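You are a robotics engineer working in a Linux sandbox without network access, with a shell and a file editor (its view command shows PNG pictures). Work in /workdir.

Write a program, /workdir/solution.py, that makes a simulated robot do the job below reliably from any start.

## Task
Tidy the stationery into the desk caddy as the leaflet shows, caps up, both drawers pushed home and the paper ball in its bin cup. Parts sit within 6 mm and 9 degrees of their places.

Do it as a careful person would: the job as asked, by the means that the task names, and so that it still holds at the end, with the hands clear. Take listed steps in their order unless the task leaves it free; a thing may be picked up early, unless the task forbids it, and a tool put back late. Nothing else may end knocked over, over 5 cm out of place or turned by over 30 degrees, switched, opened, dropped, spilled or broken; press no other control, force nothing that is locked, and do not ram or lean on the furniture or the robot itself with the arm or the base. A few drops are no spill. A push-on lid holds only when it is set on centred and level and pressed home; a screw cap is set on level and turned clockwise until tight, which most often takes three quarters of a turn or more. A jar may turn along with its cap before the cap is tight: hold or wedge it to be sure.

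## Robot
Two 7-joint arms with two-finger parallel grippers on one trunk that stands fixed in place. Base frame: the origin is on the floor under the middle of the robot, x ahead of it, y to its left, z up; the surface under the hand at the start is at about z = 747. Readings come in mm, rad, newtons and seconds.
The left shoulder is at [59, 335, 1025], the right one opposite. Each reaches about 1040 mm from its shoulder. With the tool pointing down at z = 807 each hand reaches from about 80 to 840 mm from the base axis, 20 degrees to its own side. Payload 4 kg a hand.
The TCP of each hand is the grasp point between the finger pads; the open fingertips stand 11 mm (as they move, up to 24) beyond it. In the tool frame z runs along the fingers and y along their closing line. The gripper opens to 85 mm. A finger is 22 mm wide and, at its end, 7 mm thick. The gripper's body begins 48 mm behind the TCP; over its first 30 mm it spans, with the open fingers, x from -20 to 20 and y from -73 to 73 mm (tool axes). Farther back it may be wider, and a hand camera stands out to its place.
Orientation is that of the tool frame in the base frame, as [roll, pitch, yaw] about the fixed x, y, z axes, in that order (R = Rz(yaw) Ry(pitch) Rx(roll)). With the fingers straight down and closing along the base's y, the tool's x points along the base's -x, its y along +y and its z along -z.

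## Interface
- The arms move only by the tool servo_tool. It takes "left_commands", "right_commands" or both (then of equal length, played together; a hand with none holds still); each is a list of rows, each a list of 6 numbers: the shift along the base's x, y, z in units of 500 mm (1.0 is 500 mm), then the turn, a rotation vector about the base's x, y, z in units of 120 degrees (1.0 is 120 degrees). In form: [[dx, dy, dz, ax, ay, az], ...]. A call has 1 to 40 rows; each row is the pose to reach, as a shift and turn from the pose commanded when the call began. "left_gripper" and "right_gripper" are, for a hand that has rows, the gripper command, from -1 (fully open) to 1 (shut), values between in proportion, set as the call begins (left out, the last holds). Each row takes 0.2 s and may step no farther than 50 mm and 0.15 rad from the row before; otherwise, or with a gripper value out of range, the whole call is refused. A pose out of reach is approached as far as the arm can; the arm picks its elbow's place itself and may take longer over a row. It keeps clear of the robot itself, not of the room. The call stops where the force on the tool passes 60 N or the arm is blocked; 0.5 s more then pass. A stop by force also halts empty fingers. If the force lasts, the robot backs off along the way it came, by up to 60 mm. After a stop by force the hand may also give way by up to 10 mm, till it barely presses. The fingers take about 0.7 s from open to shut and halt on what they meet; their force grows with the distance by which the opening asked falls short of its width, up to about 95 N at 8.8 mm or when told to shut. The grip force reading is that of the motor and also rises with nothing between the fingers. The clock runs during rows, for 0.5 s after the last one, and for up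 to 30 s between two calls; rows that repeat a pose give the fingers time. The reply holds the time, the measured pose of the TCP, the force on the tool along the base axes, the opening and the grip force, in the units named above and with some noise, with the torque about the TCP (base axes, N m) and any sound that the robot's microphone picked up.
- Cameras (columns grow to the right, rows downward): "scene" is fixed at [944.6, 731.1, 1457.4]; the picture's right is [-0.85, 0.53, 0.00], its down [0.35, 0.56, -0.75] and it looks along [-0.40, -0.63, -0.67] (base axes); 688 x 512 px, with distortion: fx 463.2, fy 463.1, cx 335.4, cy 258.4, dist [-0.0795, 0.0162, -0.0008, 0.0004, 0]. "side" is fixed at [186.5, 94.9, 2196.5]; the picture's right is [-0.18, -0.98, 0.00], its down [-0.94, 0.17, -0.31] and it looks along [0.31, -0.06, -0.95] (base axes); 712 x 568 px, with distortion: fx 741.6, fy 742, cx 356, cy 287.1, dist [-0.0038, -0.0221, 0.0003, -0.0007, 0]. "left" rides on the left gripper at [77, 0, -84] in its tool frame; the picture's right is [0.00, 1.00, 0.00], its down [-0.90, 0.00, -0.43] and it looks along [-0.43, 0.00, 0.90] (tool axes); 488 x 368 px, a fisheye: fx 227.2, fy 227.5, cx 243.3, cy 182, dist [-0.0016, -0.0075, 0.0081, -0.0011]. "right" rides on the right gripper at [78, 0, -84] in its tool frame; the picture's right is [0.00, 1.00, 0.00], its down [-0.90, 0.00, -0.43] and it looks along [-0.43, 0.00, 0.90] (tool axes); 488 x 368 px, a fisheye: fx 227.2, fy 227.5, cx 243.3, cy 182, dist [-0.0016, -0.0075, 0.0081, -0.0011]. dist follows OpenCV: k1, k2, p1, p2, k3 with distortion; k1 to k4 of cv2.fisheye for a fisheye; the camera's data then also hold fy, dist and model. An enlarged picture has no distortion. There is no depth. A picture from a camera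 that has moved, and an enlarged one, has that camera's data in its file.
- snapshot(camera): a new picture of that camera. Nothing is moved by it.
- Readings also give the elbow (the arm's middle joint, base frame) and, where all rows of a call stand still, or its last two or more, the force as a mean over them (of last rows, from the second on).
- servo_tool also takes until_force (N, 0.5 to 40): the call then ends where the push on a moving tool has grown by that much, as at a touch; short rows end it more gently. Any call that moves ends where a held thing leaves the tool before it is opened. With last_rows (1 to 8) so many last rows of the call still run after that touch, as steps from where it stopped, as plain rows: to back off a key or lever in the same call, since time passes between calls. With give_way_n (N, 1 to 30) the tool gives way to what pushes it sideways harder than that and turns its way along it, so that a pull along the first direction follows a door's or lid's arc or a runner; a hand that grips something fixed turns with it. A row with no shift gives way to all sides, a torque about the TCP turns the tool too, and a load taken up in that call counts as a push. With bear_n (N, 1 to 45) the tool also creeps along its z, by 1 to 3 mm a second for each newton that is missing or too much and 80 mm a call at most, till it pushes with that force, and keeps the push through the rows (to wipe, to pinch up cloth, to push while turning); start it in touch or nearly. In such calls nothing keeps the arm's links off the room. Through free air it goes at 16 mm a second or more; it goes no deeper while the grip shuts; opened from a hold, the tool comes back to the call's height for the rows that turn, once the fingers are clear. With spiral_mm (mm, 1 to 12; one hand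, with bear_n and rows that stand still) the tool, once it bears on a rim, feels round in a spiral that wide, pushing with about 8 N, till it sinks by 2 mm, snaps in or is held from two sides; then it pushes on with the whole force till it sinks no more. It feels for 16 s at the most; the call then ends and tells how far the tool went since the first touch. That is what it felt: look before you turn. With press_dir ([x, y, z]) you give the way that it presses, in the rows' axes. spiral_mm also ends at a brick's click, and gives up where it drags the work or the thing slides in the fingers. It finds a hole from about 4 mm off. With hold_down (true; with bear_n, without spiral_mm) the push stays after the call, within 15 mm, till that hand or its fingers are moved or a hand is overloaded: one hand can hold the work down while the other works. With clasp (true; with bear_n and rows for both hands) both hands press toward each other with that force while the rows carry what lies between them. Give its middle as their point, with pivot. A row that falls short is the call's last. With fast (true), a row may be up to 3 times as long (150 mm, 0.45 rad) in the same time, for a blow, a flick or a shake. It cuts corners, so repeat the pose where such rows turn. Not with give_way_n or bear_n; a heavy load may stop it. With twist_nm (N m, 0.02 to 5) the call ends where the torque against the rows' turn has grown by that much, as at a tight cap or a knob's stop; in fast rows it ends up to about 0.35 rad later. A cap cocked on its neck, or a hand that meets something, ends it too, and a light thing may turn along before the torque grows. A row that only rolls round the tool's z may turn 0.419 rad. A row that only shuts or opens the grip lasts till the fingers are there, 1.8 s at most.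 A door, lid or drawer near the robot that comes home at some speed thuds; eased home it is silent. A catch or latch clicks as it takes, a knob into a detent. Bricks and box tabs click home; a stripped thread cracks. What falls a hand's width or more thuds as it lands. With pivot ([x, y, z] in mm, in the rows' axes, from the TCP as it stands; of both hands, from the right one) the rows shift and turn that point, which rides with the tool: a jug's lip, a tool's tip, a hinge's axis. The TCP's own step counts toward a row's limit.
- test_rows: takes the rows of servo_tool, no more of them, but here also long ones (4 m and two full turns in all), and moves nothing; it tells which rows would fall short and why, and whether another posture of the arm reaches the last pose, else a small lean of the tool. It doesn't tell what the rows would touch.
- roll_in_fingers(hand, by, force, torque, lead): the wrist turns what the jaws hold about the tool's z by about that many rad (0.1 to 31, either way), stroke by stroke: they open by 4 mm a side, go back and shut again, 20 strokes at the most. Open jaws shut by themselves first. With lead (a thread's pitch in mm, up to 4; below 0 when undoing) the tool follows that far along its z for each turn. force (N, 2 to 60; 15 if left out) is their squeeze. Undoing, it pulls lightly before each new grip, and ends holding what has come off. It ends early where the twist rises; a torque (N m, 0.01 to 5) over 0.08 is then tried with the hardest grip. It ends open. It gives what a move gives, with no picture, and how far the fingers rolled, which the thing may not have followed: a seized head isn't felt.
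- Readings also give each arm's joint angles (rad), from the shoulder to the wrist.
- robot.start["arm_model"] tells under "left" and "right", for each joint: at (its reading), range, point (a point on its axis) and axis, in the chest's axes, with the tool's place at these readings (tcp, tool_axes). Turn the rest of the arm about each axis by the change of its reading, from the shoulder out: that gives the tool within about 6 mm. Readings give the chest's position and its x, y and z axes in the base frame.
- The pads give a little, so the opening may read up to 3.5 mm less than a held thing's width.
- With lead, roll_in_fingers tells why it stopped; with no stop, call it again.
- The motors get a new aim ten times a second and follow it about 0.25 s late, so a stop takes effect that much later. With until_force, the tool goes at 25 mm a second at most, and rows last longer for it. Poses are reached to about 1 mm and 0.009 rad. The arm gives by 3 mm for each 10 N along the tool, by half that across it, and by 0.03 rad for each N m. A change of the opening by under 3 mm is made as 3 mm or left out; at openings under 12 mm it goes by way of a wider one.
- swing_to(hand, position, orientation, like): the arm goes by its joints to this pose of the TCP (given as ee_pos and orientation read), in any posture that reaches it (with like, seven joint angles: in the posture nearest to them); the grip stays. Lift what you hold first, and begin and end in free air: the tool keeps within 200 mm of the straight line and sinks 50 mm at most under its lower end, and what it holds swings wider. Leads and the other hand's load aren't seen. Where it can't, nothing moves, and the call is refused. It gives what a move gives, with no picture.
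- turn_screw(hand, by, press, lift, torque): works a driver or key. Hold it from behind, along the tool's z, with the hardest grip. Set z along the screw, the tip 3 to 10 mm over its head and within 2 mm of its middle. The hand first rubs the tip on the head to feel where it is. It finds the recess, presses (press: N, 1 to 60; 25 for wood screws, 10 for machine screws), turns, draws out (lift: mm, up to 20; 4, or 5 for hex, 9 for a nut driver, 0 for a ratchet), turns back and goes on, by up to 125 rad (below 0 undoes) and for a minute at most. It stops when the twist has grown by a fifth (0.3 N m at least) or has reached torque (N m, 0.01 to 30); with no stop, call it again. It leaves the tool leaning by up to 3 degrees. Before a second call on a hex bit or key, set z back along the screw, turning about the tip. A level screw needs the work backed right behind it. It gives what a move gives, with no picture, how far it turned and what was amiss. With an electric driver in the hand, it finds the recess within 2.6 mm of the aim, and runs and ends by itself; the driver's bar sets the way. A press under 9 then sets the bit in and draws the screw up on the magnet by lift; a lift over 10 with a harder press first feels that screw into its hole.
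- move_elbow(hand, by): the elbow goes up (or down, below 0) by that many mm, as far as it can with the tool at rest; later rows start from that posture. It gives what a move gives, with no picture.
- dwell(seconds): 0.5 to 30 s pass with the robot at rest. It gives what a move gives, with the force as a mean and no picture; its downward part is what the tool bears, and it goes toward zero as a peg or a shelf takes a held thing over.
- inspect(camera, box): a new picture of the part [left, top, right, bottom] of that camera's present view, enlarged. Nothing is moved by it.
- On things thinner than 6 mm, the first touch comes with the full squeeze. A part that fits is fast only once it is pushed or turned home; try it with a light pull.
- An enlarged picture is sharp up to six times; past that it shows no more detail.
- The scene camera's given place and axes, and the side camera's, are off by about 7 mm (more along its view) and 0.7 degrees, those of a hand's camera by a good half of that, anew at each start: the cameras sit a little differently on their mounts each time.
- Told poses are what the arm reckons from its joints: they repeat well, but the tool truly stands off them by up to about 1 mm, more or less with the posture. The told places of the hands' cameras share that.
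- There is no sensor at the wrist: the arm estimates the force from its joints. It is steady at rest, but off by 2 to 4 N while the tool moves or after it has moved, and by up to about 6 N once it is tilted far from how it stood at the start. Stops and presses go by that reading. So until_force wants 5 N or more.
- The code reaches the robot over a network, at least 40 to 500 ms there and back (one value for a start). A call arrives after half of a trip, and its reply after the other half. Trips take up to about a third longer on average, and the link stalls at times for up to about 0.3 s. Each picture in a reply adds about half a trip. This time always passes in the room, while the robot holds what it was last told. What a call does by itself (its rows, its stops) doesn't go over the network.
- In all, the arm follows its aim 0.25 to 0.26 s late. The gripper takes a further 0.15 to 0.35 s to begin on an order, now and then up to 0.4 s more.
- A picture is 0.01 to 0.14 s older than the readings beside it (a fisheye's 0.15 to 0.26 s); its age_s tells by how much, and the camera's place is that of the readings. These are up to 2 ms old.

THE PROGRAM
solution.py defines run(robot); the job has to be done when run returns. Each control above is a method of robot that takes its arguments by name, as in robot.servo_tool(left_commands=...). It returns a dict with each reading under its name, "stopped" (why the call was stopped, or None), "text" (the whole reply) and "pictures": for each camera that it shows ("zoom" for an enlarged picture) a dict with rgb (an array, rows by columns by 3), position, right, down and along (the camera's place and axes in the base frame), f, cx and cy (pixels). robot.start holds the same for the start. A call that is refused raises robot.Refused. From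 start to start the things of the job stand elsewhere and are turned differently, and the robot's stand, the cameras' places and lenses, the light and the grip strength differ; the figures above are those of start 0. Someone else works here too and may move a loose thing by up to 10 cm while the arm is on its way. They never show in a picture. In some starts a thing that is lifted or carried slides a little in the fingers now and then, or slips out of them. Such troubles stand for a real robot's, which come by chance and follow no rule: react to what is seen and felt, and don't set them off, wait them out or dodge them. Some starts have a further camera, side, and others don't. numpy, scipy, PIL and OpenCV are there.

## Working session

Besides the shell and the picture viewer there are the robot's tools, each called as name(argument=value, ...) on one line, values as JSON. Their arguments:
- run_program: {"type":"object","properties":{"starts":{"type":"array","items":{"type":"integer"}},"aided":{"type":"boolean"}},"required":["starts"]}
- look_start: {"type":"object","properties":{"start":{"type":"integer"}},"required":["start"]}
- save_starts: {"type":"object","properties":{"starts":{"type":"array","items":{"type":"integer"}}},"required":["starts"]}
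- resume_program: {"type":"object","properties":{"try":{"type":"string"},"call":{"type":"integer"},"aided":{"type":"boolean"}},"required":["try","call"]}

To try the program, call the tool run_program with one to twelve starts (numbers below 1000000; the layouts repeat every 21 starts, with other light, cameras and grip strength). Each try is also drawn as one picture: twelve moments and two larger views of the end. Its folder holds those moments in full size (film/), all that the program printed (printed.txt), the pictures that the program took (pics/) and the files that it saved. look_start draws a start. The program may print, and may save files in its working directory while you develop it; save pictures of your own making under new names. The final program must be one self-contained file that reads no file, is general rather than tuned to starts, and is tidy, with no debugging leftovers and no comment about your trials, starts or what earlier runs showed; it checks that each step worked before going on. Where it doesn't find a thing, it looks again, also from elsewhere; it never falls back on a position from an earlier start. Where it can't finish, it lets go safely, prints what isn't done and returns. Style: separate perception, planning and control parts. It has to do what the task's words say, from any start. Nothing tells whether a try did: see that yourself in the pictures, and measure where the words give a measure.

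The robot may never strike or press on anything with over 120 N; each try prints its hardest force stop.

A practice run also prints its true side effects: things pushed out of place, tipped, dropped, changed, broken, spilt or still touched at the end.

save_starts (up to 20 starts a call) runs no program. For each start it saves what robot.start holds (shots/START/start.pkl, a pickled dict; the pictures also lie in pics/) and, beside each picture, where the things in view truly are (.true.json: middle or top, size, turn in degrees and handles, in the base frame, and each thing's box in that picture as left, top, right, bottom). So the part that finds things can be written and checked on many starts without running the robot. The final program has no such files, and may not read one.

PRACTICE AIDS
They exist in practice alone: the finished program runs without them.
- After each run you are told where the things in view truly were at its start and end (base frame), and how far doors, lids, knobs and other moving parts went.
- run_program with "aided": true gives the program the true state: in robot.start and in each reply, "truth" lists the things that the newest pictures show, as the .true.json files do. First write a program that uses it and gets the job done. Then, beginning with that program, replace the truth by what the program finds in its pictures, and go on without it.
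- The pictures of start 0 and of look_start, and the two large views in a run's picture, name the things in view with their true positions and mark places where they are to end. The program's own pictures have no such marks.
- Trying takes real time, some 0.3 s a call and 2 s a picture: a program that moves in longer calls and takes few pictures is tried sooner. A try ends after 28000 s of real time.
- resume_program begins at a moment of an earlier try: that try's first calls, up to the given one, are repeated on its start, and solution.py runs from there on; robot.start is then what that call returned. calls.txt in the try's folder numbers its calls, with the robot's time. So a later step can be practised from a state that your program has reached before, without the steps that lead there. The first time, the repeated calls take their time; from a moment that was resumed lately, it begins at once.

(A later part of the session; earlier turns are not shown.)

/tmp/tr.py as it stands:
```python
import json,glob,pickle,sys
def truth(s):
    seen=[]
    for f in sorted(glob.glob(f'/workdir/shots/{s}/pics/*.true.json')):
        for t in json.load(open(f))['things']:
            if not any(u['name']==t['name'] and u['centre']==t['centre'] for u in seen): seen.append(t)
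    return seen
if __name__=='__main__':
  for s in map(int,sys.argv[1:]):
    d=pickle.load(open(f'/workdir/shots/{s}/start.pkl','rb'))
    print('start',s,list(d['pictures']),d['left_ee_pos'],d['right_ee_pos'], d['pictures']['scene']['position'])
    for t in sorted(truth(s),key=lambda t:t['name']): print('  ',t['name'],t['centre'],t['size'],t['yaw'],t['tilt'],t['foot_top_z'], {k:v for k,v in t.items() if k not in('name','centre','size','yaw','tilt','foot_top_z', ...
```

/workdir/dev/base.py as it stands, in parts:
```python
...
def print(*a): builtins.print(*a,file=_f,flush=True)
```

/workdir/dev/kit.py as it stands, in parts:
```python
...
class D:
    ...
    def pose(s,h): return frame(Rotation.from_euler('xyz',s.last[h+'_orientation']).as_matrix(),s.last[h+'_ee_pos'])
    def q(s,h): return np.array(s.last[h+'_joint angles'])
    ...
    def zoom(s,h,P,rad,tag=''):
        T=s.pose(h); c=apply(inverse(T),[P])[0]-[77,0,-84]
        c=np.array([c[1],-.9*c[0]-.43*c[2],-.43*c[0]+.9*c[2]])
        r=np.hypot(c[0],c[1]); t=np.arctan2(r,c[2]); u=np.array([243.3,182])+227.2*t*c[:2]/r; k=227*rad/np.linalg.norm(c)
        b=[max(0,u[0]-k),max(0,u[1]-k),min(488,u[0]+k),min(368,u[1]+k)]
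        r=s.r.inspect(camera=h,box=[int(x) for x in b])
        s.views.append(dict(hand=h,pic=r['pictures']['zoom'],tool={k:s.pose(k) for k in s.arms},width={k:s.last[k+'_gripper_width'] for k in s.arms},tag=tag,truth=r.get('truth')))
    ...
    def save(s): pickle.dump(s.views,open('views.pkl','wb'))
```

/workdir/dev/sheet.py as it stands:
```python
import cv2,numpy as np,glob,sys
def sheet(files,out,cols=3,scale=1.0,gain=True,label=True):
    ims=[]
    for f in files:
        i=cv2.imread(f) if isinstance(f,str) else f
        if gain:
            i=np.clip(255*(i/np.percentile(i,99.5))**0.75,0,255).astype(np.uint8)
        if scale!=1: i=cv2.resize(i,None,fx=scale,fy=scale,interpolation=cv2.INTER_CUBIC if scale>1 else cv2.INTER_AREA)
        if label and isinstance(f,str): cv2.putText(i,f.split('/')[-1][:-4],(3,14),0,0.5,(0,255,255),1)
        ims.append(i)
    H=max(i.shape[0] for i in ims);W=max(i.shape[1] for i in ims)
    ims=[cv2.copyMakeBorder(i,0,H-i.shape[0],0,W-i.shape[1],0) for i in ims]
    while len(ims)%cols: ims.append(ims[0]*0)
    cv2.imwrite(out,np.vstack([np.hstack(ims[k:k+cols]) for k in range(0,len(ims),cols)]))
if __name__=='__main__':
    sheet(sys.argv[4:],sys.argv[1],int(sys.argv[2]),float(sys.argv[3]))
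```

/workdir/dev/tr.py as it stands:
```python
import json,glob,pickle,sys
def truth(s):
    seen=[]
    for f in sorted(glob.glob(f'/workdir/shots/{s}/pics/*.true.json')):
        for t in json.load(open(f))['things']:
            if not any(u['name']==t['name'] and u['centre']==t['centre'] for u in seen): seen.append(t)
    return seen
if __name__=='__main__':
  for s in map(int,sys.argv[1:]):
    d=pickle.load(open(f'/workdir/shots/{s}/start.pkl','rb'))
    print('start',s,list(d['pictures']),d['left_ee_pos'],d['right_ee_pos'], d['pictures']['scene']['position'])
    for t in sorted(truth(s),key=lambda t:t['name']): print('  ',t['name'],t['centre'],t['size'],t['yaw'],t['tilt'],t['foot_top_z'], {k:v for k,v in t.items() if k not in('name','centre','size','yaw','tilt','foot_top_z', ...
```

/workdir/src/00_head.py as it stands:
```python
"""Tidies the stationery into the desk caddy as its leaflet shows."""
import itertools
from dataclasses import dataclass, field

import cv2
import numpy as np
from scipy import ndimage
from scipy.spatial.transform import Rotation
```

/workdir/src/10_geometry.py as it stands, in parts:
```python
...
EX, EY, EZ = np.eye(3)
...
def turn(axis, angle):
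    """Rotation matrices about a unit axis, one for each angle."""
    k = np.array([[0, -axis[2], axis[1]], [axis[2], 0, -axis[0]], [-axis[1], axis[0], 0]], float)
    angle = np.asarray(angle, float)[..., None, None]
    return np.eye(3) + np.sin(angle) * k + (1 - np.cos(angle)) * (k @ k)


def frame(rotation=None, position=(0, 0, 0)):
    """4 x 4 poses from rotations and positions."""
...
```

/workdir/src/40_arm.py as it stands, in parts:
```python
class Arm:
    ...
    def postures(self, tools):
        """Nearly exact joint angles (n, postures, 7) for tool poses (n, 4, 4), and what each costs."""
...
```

View /workdir/my/a.png

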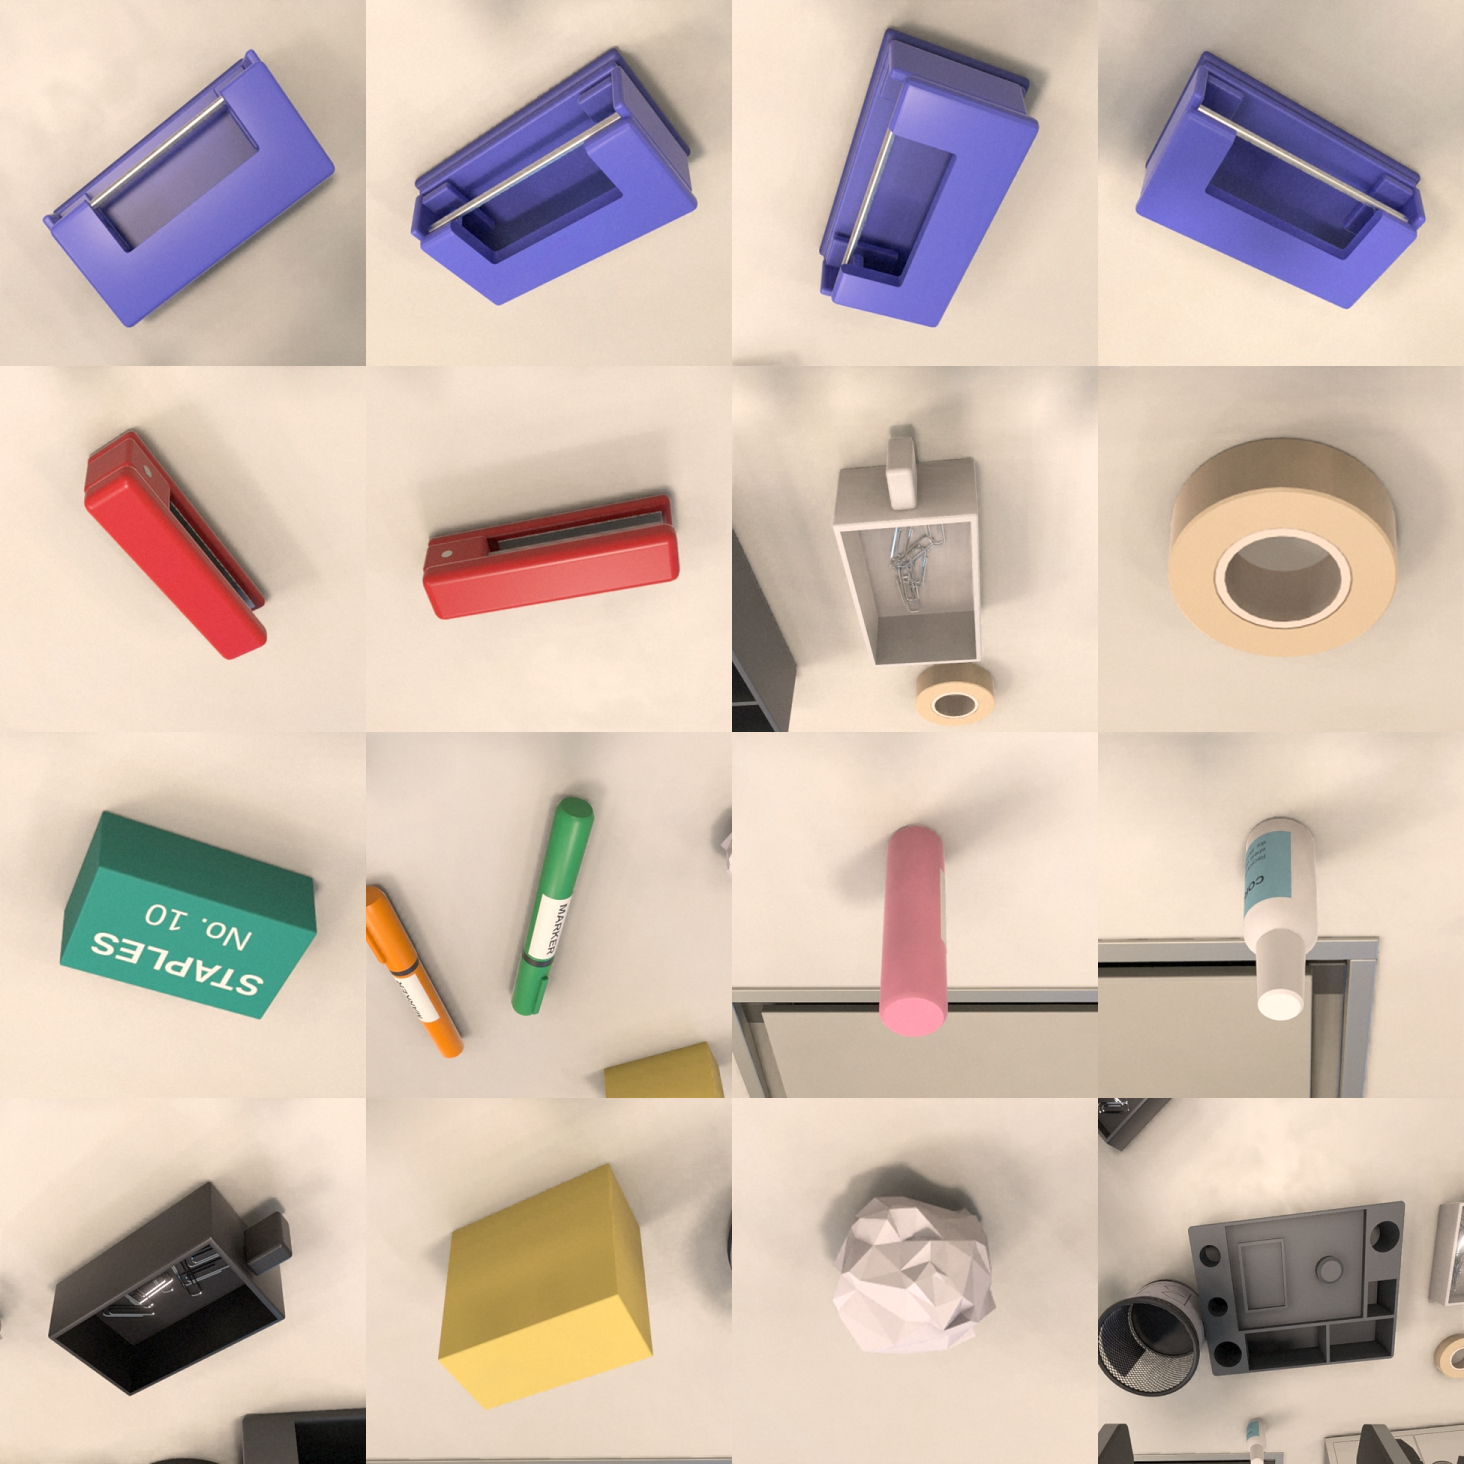

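```bash
cd /workdir && python3 - <<'E'
exec(open('dev/lib.py').read())
from tr import truth
for s in (0,1,5,21,22):
    d=pickle.load(open(f'shots/{s}/start.pkl','rb'))
    print(s,d['left_joint angles'],d['right_joint angles'],d['left_ee_pos'],d['right_ee_pos'],d['chest position'])
print(d['arm_model']['left']['range'])
print(hasattr(cv2,'SIFT_create'),cv2.__version__,np.__version__, sys.version)
for s in range(0,40):
    T=truth(s); print(s,[(t['name'][:10],[int(c) for c in t['centre']],t['yaw'],t['size'] if 'flap' in t['name'] else '') for t in T if t['name'] not in('pocket punch','pocket stapler','memo block','paste stick','correction fluid','board marker','sticky tape','staple box','clip drawer','paper ball')])
E
cat runs/006_start0/calls.txt | head -5; cat runs/006_start0/printed.txt | tail -30
```

```text
0 [-0.155, 0.457, -0.691, 1.372, 0.291, 1.412, 2.611] [-0.335, 0.588, -1.049, 1.431, 0.51, 1.41, 2.423] [504.2, 203.0, 1047.1] [504.1, -203.2, 1021.7] [0.0, -0.0, 1024.8]
1 [0.368, 0.623, -0.33, 0.883, 0.19, 1.66, 2.52] [-0.661, 0.545, -1.293, 1.52, 0.524, 1.471, 2.498] [540.3, 59.7, 1087.3] [468.6, -275.3, 1050.8] [0.0, -0.0, 1024.7]
5 [0.846, 0.386, 0.056, 1.484, -0.023, 1.274, 2.354] [0.288, 0.19, 0.878, 1.648, -0.148, 1.374, -2.532] [375.9, -2.9, 1013.0] [399.2, -484.5, 1065.1] [0.1, -0.0, 1024.8]
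21 [0.051, 0.295, -0.559, 1.356, 0.154, 1.534, 2.546] [-0.588, 0.302, -1.199, 1.546, 0.281, 1.485, 2.524] [435.7, 148.4, 1108.5] [405.6, -216.7, 1094.0] [0.1, 0.0, 1024.9]
22 [0.208, 0.616, -0.508, 1.161, 0.288, 1.433, 2.468] [0.583, 0.515, 1.134, 1.403, -0.464, 1.51, -2.616] [536.2, 86.6, 1018.9] [516.5, -372.7, 1056.6] [0.1, -0.0, 1024.9]
[[-3.05433, 3.05433], [-2.19911, 2.19911], [-3.05433, 3.05433], [0.03491, 2.53073], [-3.05433, 3.05433], [-2.04204, 2.04204], [-3.05433, 3.05433]]
True 4.12.0 2.3.5 3.13.15 (main, Aug  5 2026, 12:25:43) [GCC 15.3.0]
0 [('desk caddy', [715, -39, 794], -82.0, ''), ('desk caddy', [850, 360, 884], -79.0, '')]
1 [('desk caddy', [663, -71, 806], -89.0, '')]
2 [('desk caddy', [753, -181, 795], -103.0, '')]
3 [('desk caddy', [705, -52, 791], -98.0, '')]
4 [('desk caddy', [706, -232, 798], -105.0, '')]
5 [('desk caddy', [717, -254, 803], 7.0, '')]
6 [('desk caddy', [694, -152, 805], 93.0, '')]
7 [('desk caddy', [655, -27, 790], -84.0, ''), ('desk caddy', [900, 274, 870], -83.0, '')]
8 [('desk caddy', [651, 31, 795], 17.0, '')]
9 [('desk caddy', [625, -93, 799], 16.0, '')]
10 [('desk caddy', [730, -57, 807], 31.0, '')]
11 [('desk caddy', [543, 69, 806], -4.0, '')]
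12 [('desk caddy', [582, 106, 809], -79.0, '')]
13 [('desk caddy', [676, -26, 791], 96.0, '')]
14 [('desk caddy', [624, -186, 792], -87.0, '')]
15 [('desk caddy', [663, -113, 806], 4.0, ''), ('desk caddy', [871, 194, 890], -86.0, '')]
16 [('desk caddy', [770, -100, 803], -163.0, '')]
17 [('desk caddy', [749, -211, 796], -101.0, '')]
18 [('desk caddy', [771, -93, 803], 7.0, '')]
19 [('desk caddy', [720, -168, 806], -128.0, '')]
20 [('desk caddy', [792, -90, 804], 168.0, '')]
21 [('desk caddy', [715, -39, 794], -82.0, '')]
22 [('desk caddy', [663, -71, 806], -89.0, ''), ('desk caddy', [914, 254, 890], -92.0, '')]
23 [('desk caddy', [753, -181, 795], -103.0, '')]
24 [('desk caddy', [705, -52, 791], -98.0, '')]
25 [('desk caddy', [706, -232, 798], -105.0, '')]
26 [('desk caddy', [717, -253, 803], 7.0, '')]
27 [('desk caddy', [694, -152, 805], 93.0, '')]
28 [('desk caddy', [655, -27, 790], -84.0, '')]
29 [('desk caddy', [651, 31, 795], 17.0, '')]
30 [('desk caddy', [625, -93, 799], 16.0, '')]
31 [('desk caddy', [730, -57, 807], 31.0, '')]
32 [('desk caddy', [543, 69, 806], -4.0, '')]
33 [('desk caddy', [582, 106, 809], -79.0, ''), ('desk caddy', [888, 421, 887], -83.0, '')]
34 [('desk caddy', [676, -26, 791], 96.0, '')]
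35 [('desk caddy', [624, -186, 792], -87.0, '')]
36 [('desk caddy', [663, -113, 806], 4.0, '')]
37 [('desk caddy', [770, -100, 803], -163.0, '')]
38 [('desk caddy', [749, -211, 796], -101.0, '')]
39 [('desk caddy', [771, -93, 803], 7.0, '')]
1 2.0 s servo_tool
2 4.2 s servo_tool
3 4.6 s snapshot
4 6.5 s servo_tool
5 7.0 s snapshot
go right [ 450 -400 1100] err [-0.2  0.1  0.1] [ 0.002 -0.003  0.002] None rt 0.9 []
go left [ 600  280 1100] err [-0.3  0.9  0. ] [-0.003 -0.    -0.001] None rt 1.0 []
{'name': 'desk caddy leaflet', 'centre': [850.0, 360.0, 884.0], 'size': [432.0, 198.0, 273.0], 'yaw': -79.0, 'tilt': 0, 'foot_top_z': [747.0, 1020.0]}
go left [ 639.  238. 1054.] err [ 0.5 -1.1 -0.1] [0.001 0.    0.001] None rt 0.8 []
zoom [np.float64(162.9831931893), np.float64(110.67972647761667), np.float64(243.7608057827222), np.float64(171.59399171200062)] 5.55 times; it has an f, cx and cy of its own 0.7
zoom [np.float64(218.5820861577585), np.float64(109.95951046623028), np.float64(300.32288859004774), np.float64(171.60011557910414)] 5.65 times; it has an f, cx and cy of its own 0.6
zoom [np.float64(160.90808689879043), np.float64(94.31109120754441), np.float64(415.09891955992316), np.float64(285.9959814110216)] 1.47 times; it has an f, cx and cy of its own 0.7
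```

```bash
cd /workdir
cat > dev/x_survey.py <<'E'
def run(robot):
    d=D(robot); seen=[]
    UP=np.diag([1.,-1,-1])
    def station(h,x,y,tilt):
        R=turn(EY,-np.radians(tilt))@UP
        return frame(R,np.array([x,y,1230.])-R@np.array([77,0,-84]))
    def shot(h,box,tag):
        r=robot.inspect(camera=h,box=box)
        d.views.append(dict(hand=h,pic=r['pictures']['zoom'],tool={k:d.pose(k) for k in d.arms},q={k:d.q(k) for k in d.arms},tag=tag,truth=r.get('truth')))
        return r.get('truth')
    def swing(h,T):
        a=d.arms[h]; J,c=a.postures(T[None]); d.swing(h,T,int(np.argmin(c[0,:6])))
    swing('right',station('right',480,-470,15))
    for h,sg in(('left',1),('right',-1)):
        for x,y,t in((480,470,15),(480,280,15),(480,90,15),(720,90,28),(720,280,28),(720,470,28)):
            swing(h,station(h,x,sg*y,t)); d.last=robot.dwell(seconds=0.5)
            T=shot(h,[144,10,344,210],'tile')
            tile=d.views[-1]['pic']
            for t_ in T:
                b=t_['box']; c=np.array(t_['centre'])
                if 'leaflet' in t_['name']:
                    if x>600 and y==280:
                        a=np.radians(t_['yaw']); ex=np.array([np.cos(a),np.sin(a),0]); ey=np.cross(EZ,ex)
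                        d.zoom(h,c+ex*100-ey*45-[0,0,70],110,'leaflet'); d.views[-1]['q']={k:d.q(k) for k in d.arms}
                    continue
                u=np.array([(b[0]+b[2])/2,(b[1]+b[3])/2])
                if (u>30).all() and (u<458).all() and 'flap' not in t_['name']:
                    d.zoom(h,c,max(45,0.62*np.linalg.norm(t_['size'])),t_['name']); d.views[-1]['q']={k:d.q(k) for k in d.arms}; d.views[-1]['at']=c
        swing(h,station(h,480,sg*470,15))
    d.save()
E
cat src/00_head.py src/10_geometry.py src/40_arm.py dev/kit.py dev/x_survey.py > solution.py
```

```text
(no output)
```

run_program(starts=[42], aided=true)

```text
start 42: the program crashed; ended at 15 s after 4 calls; force stops 0; side effects: none; picture: runs/009_start42/film.png
truly, at the start (base frame, mm): desk caddy middle [715.0, -39.0, 794.0], turned -82.0 degrees; pocket punch middle [471.0, 182.0, 764.0], turned -16.0 degrees; pocket stapler middle [440.0, 316.0, 761.0], turned 23.0 degrees; memo block middle [831.0, 6.0, 782.0], turned -30.0 degrees; paste stick middle [737.0, -209.0, 793.0], turned -130.0 degrees; correction fluid middle [587.0, 103.0, 782.0], turned -170.0 degrees; board marker middle [554.0, -330.0, 756.0], turned -68.0 degrees; board marker middle [591.0, -395.0, 756.0], turned 109.0 degrees; sticky tape middle [514.0, 67.0, 755.0], turned 173.0 degrees; staple box middle [640.0, 423.0, 757.0], turned -152.0 degrees; clip drawer middle [684.0, 238.0, 764.0], turned 42.0 degrees; clip drawer middle [519.0, -55.0, 764.0], turned -141.0 degrees; paper ball middle [671.0, -244.0, 763.0], turned -83.0 degrees; desk caddy leaflet middle [850.0, 360.0, 884.0], turned -79.0 degrees
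truly, at the end (base frame, mm): desk caddy middle [715.0, -39.0, 794.0], turned -82.0 degrees; pocket punch middle [471.0, 182.0, 764.0], turned -16.0 degrees; pocket stapler middle [440.0, 316.0, 761.0], turned 23.0 degrees; memo block middle [831.0, 6.0, 782.0], turned -30.0 degrees; paste stick middle [737.0, -209.0, 793.0], turned -130.0 degrees; correction fluid middle [587.0, 103.0, 782.0], turned -170.0 degrees; board marker middle [554.0, -330.0, 756.0], turned -68.0 degrees; board marker middle [591.0, -395.0, 756.0], turned 109.0 degrees; sticky tape middle [514.0, 67.0, 755.0], turned 173.0 degrees; staple box middle [640.0, 423.0, 757.0], turned -152.0 degrees; clip drawer middle [684.0, 238.0, 764.0], turned 42.0 degrees; clip drawer middle [519.0, -55.0, 764.0], turned -141.0 degrees; paper ball middle [671.0, -244.0, 763.0], turned -83.0 degrees
Traceback (most recent call last):
  File "solution.py", line 275, in run
    b=t_['box']; c=np.array(t_['centre'])
      ~~^^^^^^^
KeyError: 'box'
```

```bash
cd /workdir && python3 - <<'E'
import re
s=open('dev/x_survey.py').read()
s=s.replace("b=t_['box']; c=","c=").replace("u=np.array([(b[0]+b[2])/2,(b[1]+b[3])/2])","l=np.array([tile['right'],tile['down'],tile['along']])@(c-tile['position']); u=np.array([tile['cx'],tile['cy']])+tile['f']*l[:2]/l[2]")
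open('dev/x_survey.py','w').write(s)
E
cat src/00_head.py src/10_geometry.py src/40_arm.py dev/kit.py dev/x_survey.py > solution.py; cat runs/009_start42/log.txt; cat runs/009_start42/pics/*zoom.json
```

```text
swing right True dq 2.06 qerr 0.052 err [-0.265 -0.5    0.267 -0.002 -0.     0.002] None sim 6.7 rt 3.6
swing left True dq 2.12 qerr 0.089 err [ 0.135  0.     0.167 -0.     0.002 -0.002] None sim 6.9 rt 4.1
{"position": [479.2, 468.7, 1230.7], "right": [-0.0028, -1.0, -0.0001], "down": [-0.9831, 0.0027, 0.1831], "along": [-0.1831, 0.0006, -0.9831], "f": 403.6, "cx": 241.7, "cy": 427.0, "age_s": 0.202}
```

run_program(starts=[42], aided=true)

```text
start 42: the program ran to its end; ended at 72 s after 75 calls; force stops 0; side effects: none; picture: runs/010_start42/film.png
truly, at the start (base frame, mm): desk caddy middle [715.0, -39.0, 794.0], turned -82.0 degrees; pocket punch middle [471.0, 182.0, 764.0], turned -16.0 degrees; pocket stapler middle [440.0, 316.0, 761.0], turned 23.0 degrees; memo block middle [831.0, 6.0, 782.0], turned -30.0 degrees; paste stick middle [737.0, -209.0, 793.0], turned -130.0 degrees; correction fluid middle [587.0, 103.0, 782.0], turned -170.0 degrees; board marker middle [554.0, -330.0, 756.0], turned -68.0 degrees; board marker middle [591.0, -395.0, 756.0], turned 109.0 degrees; sticky tape middle [514.0, 67.0, 755.0], turned 173.0 degrees; staple box middle [640.0, 423.0, 757.0], turned -152.0 degrees; clip drawer middle [684.0, 238.0, 764.0], turned 42.0 degrees; clip drawer middle [519.0, -55.0, 764.0], turned -141.0 degrees; paper ball middle [671.0, -244.0, 763.0], turned -83.0 degrees; desk caddy leaflet middle [850.0, 360.0, 884.0], turned -79.0 degrees
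truly, at the end (base frame, mm): desk caddy middle [715.0, -39.0, 794.0], turned -82.0 degrees; pocket punch middle [471.0, 182.0, 764.0], turned -16.0 degrees; pocket stapler middle [440.0, 316.0, 761.0], turned 23.0 degrees; memo block middle [831.0, 6.0, 782.0], turned -30.0 degrees; paste stick middle [737.0, -209.0, 793.0], turned -130.0 degrees; correction fluid middle [587.0, 103.0, 782.0], turned -170.0 degrees; board marker middle [554.0, -330.0, 756.0], turned -68.0 degrees; board marker middle [591.0, -395.0, 756.0], turned 109.0 degrees; sticky tape middle [514.0, 67.0, 755.0], turned 173.0 degrees; staple box middle [640.0, 423.0, 757.0], turned -152.0 degrees; clip drawer middle [684.0, 238.0, 764.0], turned 42.0 degrees; clip drawer middle [519.0, -55.0, 764.0], turned -141.0 degrees; paper ball middle [671.0, -244.0, 763.0], turned -83.0 degrees
```

```bash
cd /workdir && cat runs/010_start42/log.txt | cut -c1-130; python3 - <<'E'
import sys; sys.path.insert(0,'dev')
from sheet import sheet
import pickle
V=pickle.load(open('runs/010_start42/views.pkl','rb'))
print([(v['tag'][:8],int(v['pic']['f'])) for v in V])
T=[v for v in V if v['tag']=='tile']
sheet([T[k]['pic']['rgb'][:,:,::-1].copy() for k in (5,4,3,9,10,11,0,1,2,8,7,6)],'my/a.png',4,0.75,gain=False)
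print(T[0]['truth'][0])
E
```

```text
swing right True dq 2.06 qerr 0.052 err [-0.265 -0.5    0.267 -0.002 -0.     0.002] None sim 6.7 rt 3.7
swing left True dq 2.12 qerr 0.089 err [-0.065  0.    -0.033  0.003 -0.002  0.003] None sim 7.0 rt 4.3
swing left True dq 1.71 qerr 0.011 err [-0.665  0.     0.167 -0.001  0.002  0.002] None sim 5.8 rt 3.0
swing left True dq 1.28 qerr 0.043 err [ 0.535  0.2   -0.233 -0.002  0.006  0.003] None sim 5.3 rt 2.5
swing left True dq 0.54 qerr 0.037 err [ 0.151  0.2    0.017 -0.001  0.002  0.002] None sim 3.6 rt 1.2
swing left True dq 0.46 qerr 0.028 err [-0.049  0.    -0.283 -0.001 -0.    -0.001] None sim 2.4 rt 1.0
swing left True dq 0.43 qerr 0.005 err [-0.149  0.8   -0.083  0.    -0.002  0.   ] None sim 2.4 rt 1.2
swing left True dq 0.6 qerr 0.031 err [-0.265 -0.5    0.367  0.001 -0.    -0.003] None sim 2.4 rt 1.2
swing right True dq 0.05 qerr 0.052 err [-0.165 -0.2    0.267 -0.002  0.002  0.002] None sim 0.8 rt 0.4
swing right True dq 1.74 qerr 0.02 err [ 0.235  0.    -0.633  0.     0.002  0.   ] None sim 5.9 rt 2.9
swing right True dq 1.27 qerr 0.051 err [ 0.235  0.1   -0.133  0.002  0.002  0.002] None sim 5.1 rt 2.1
swing right True dq 0.53 qerr 0.034 err [ 0.451  0.8   -0.383 -0.003  0.006 -0.002] None sim 3.4 rt 1.1
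swing right True dq 0.47 qerr 0.029 err [-0.749 -0.3   -0.183  0.003  0.004 -0.001] None sim 2.6 rt 1.1
swing right True dq 0.43 qerr 0.028 err [-0.049 -0.6   -0.383  0.003  0.004 -0.001] None sim 2.4 rt 1.3
swing right True dq 0.57 qerr 0.042 err [-0.665  0.5   -0.233 -0.001 -0.003  0.004] None sim 2.5 rt 1.2
[('tile', 403), ('pocket s', 1753), ('staple b', 1820), ('tile', 403), ('pocket p', 1482), ('pocket s', 1820), ('correcti', 1820), ('sticky t', 1820), ('staple b', 1820), ('clip dra', 1049), ('tile', 403), ('desk cad', 424), ('pocket p', 1470), ('pocket s', 1645), ('correcti', 1820), ('sticky t', 1820), ('clip dra', 996), ('clip dra', 1316), ('tile', 403), ('desk cad', 455), ('memo blo', 1608), ('tile', 403), ('leaflet', 853), ('tile', 403), ('tile', 403), ('board ma', 1241), ('board ma', 1190), ('tile', 403), ('paste st', 1252), ('board ma', 1282), ('board ma', 1186), ('clip dra', 1201), ('paper ba', 1820), ('tile', 403), ('desk cad', 458), ('paste st', 1133), ('correcti', 1793), ('board ma', 1117), ('sticky t', 1820), ('clip dra', 1360), ('paper ba', 1721), ('tile', 403), ('desk cad', 477), ('memo blo', 1608), ('paste st', 1694), ('tile', 403), ('paste st', 1718), ('tile', 403)]
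{'name': 'desk caddy', 'centre': [715.0, -39.0, 794.0], 'size': [253.0, 133.0, 93.0], 'yaw': -82.0, 'tilt': 0, 'foot_top_z': [747.0, 840.0]}
```

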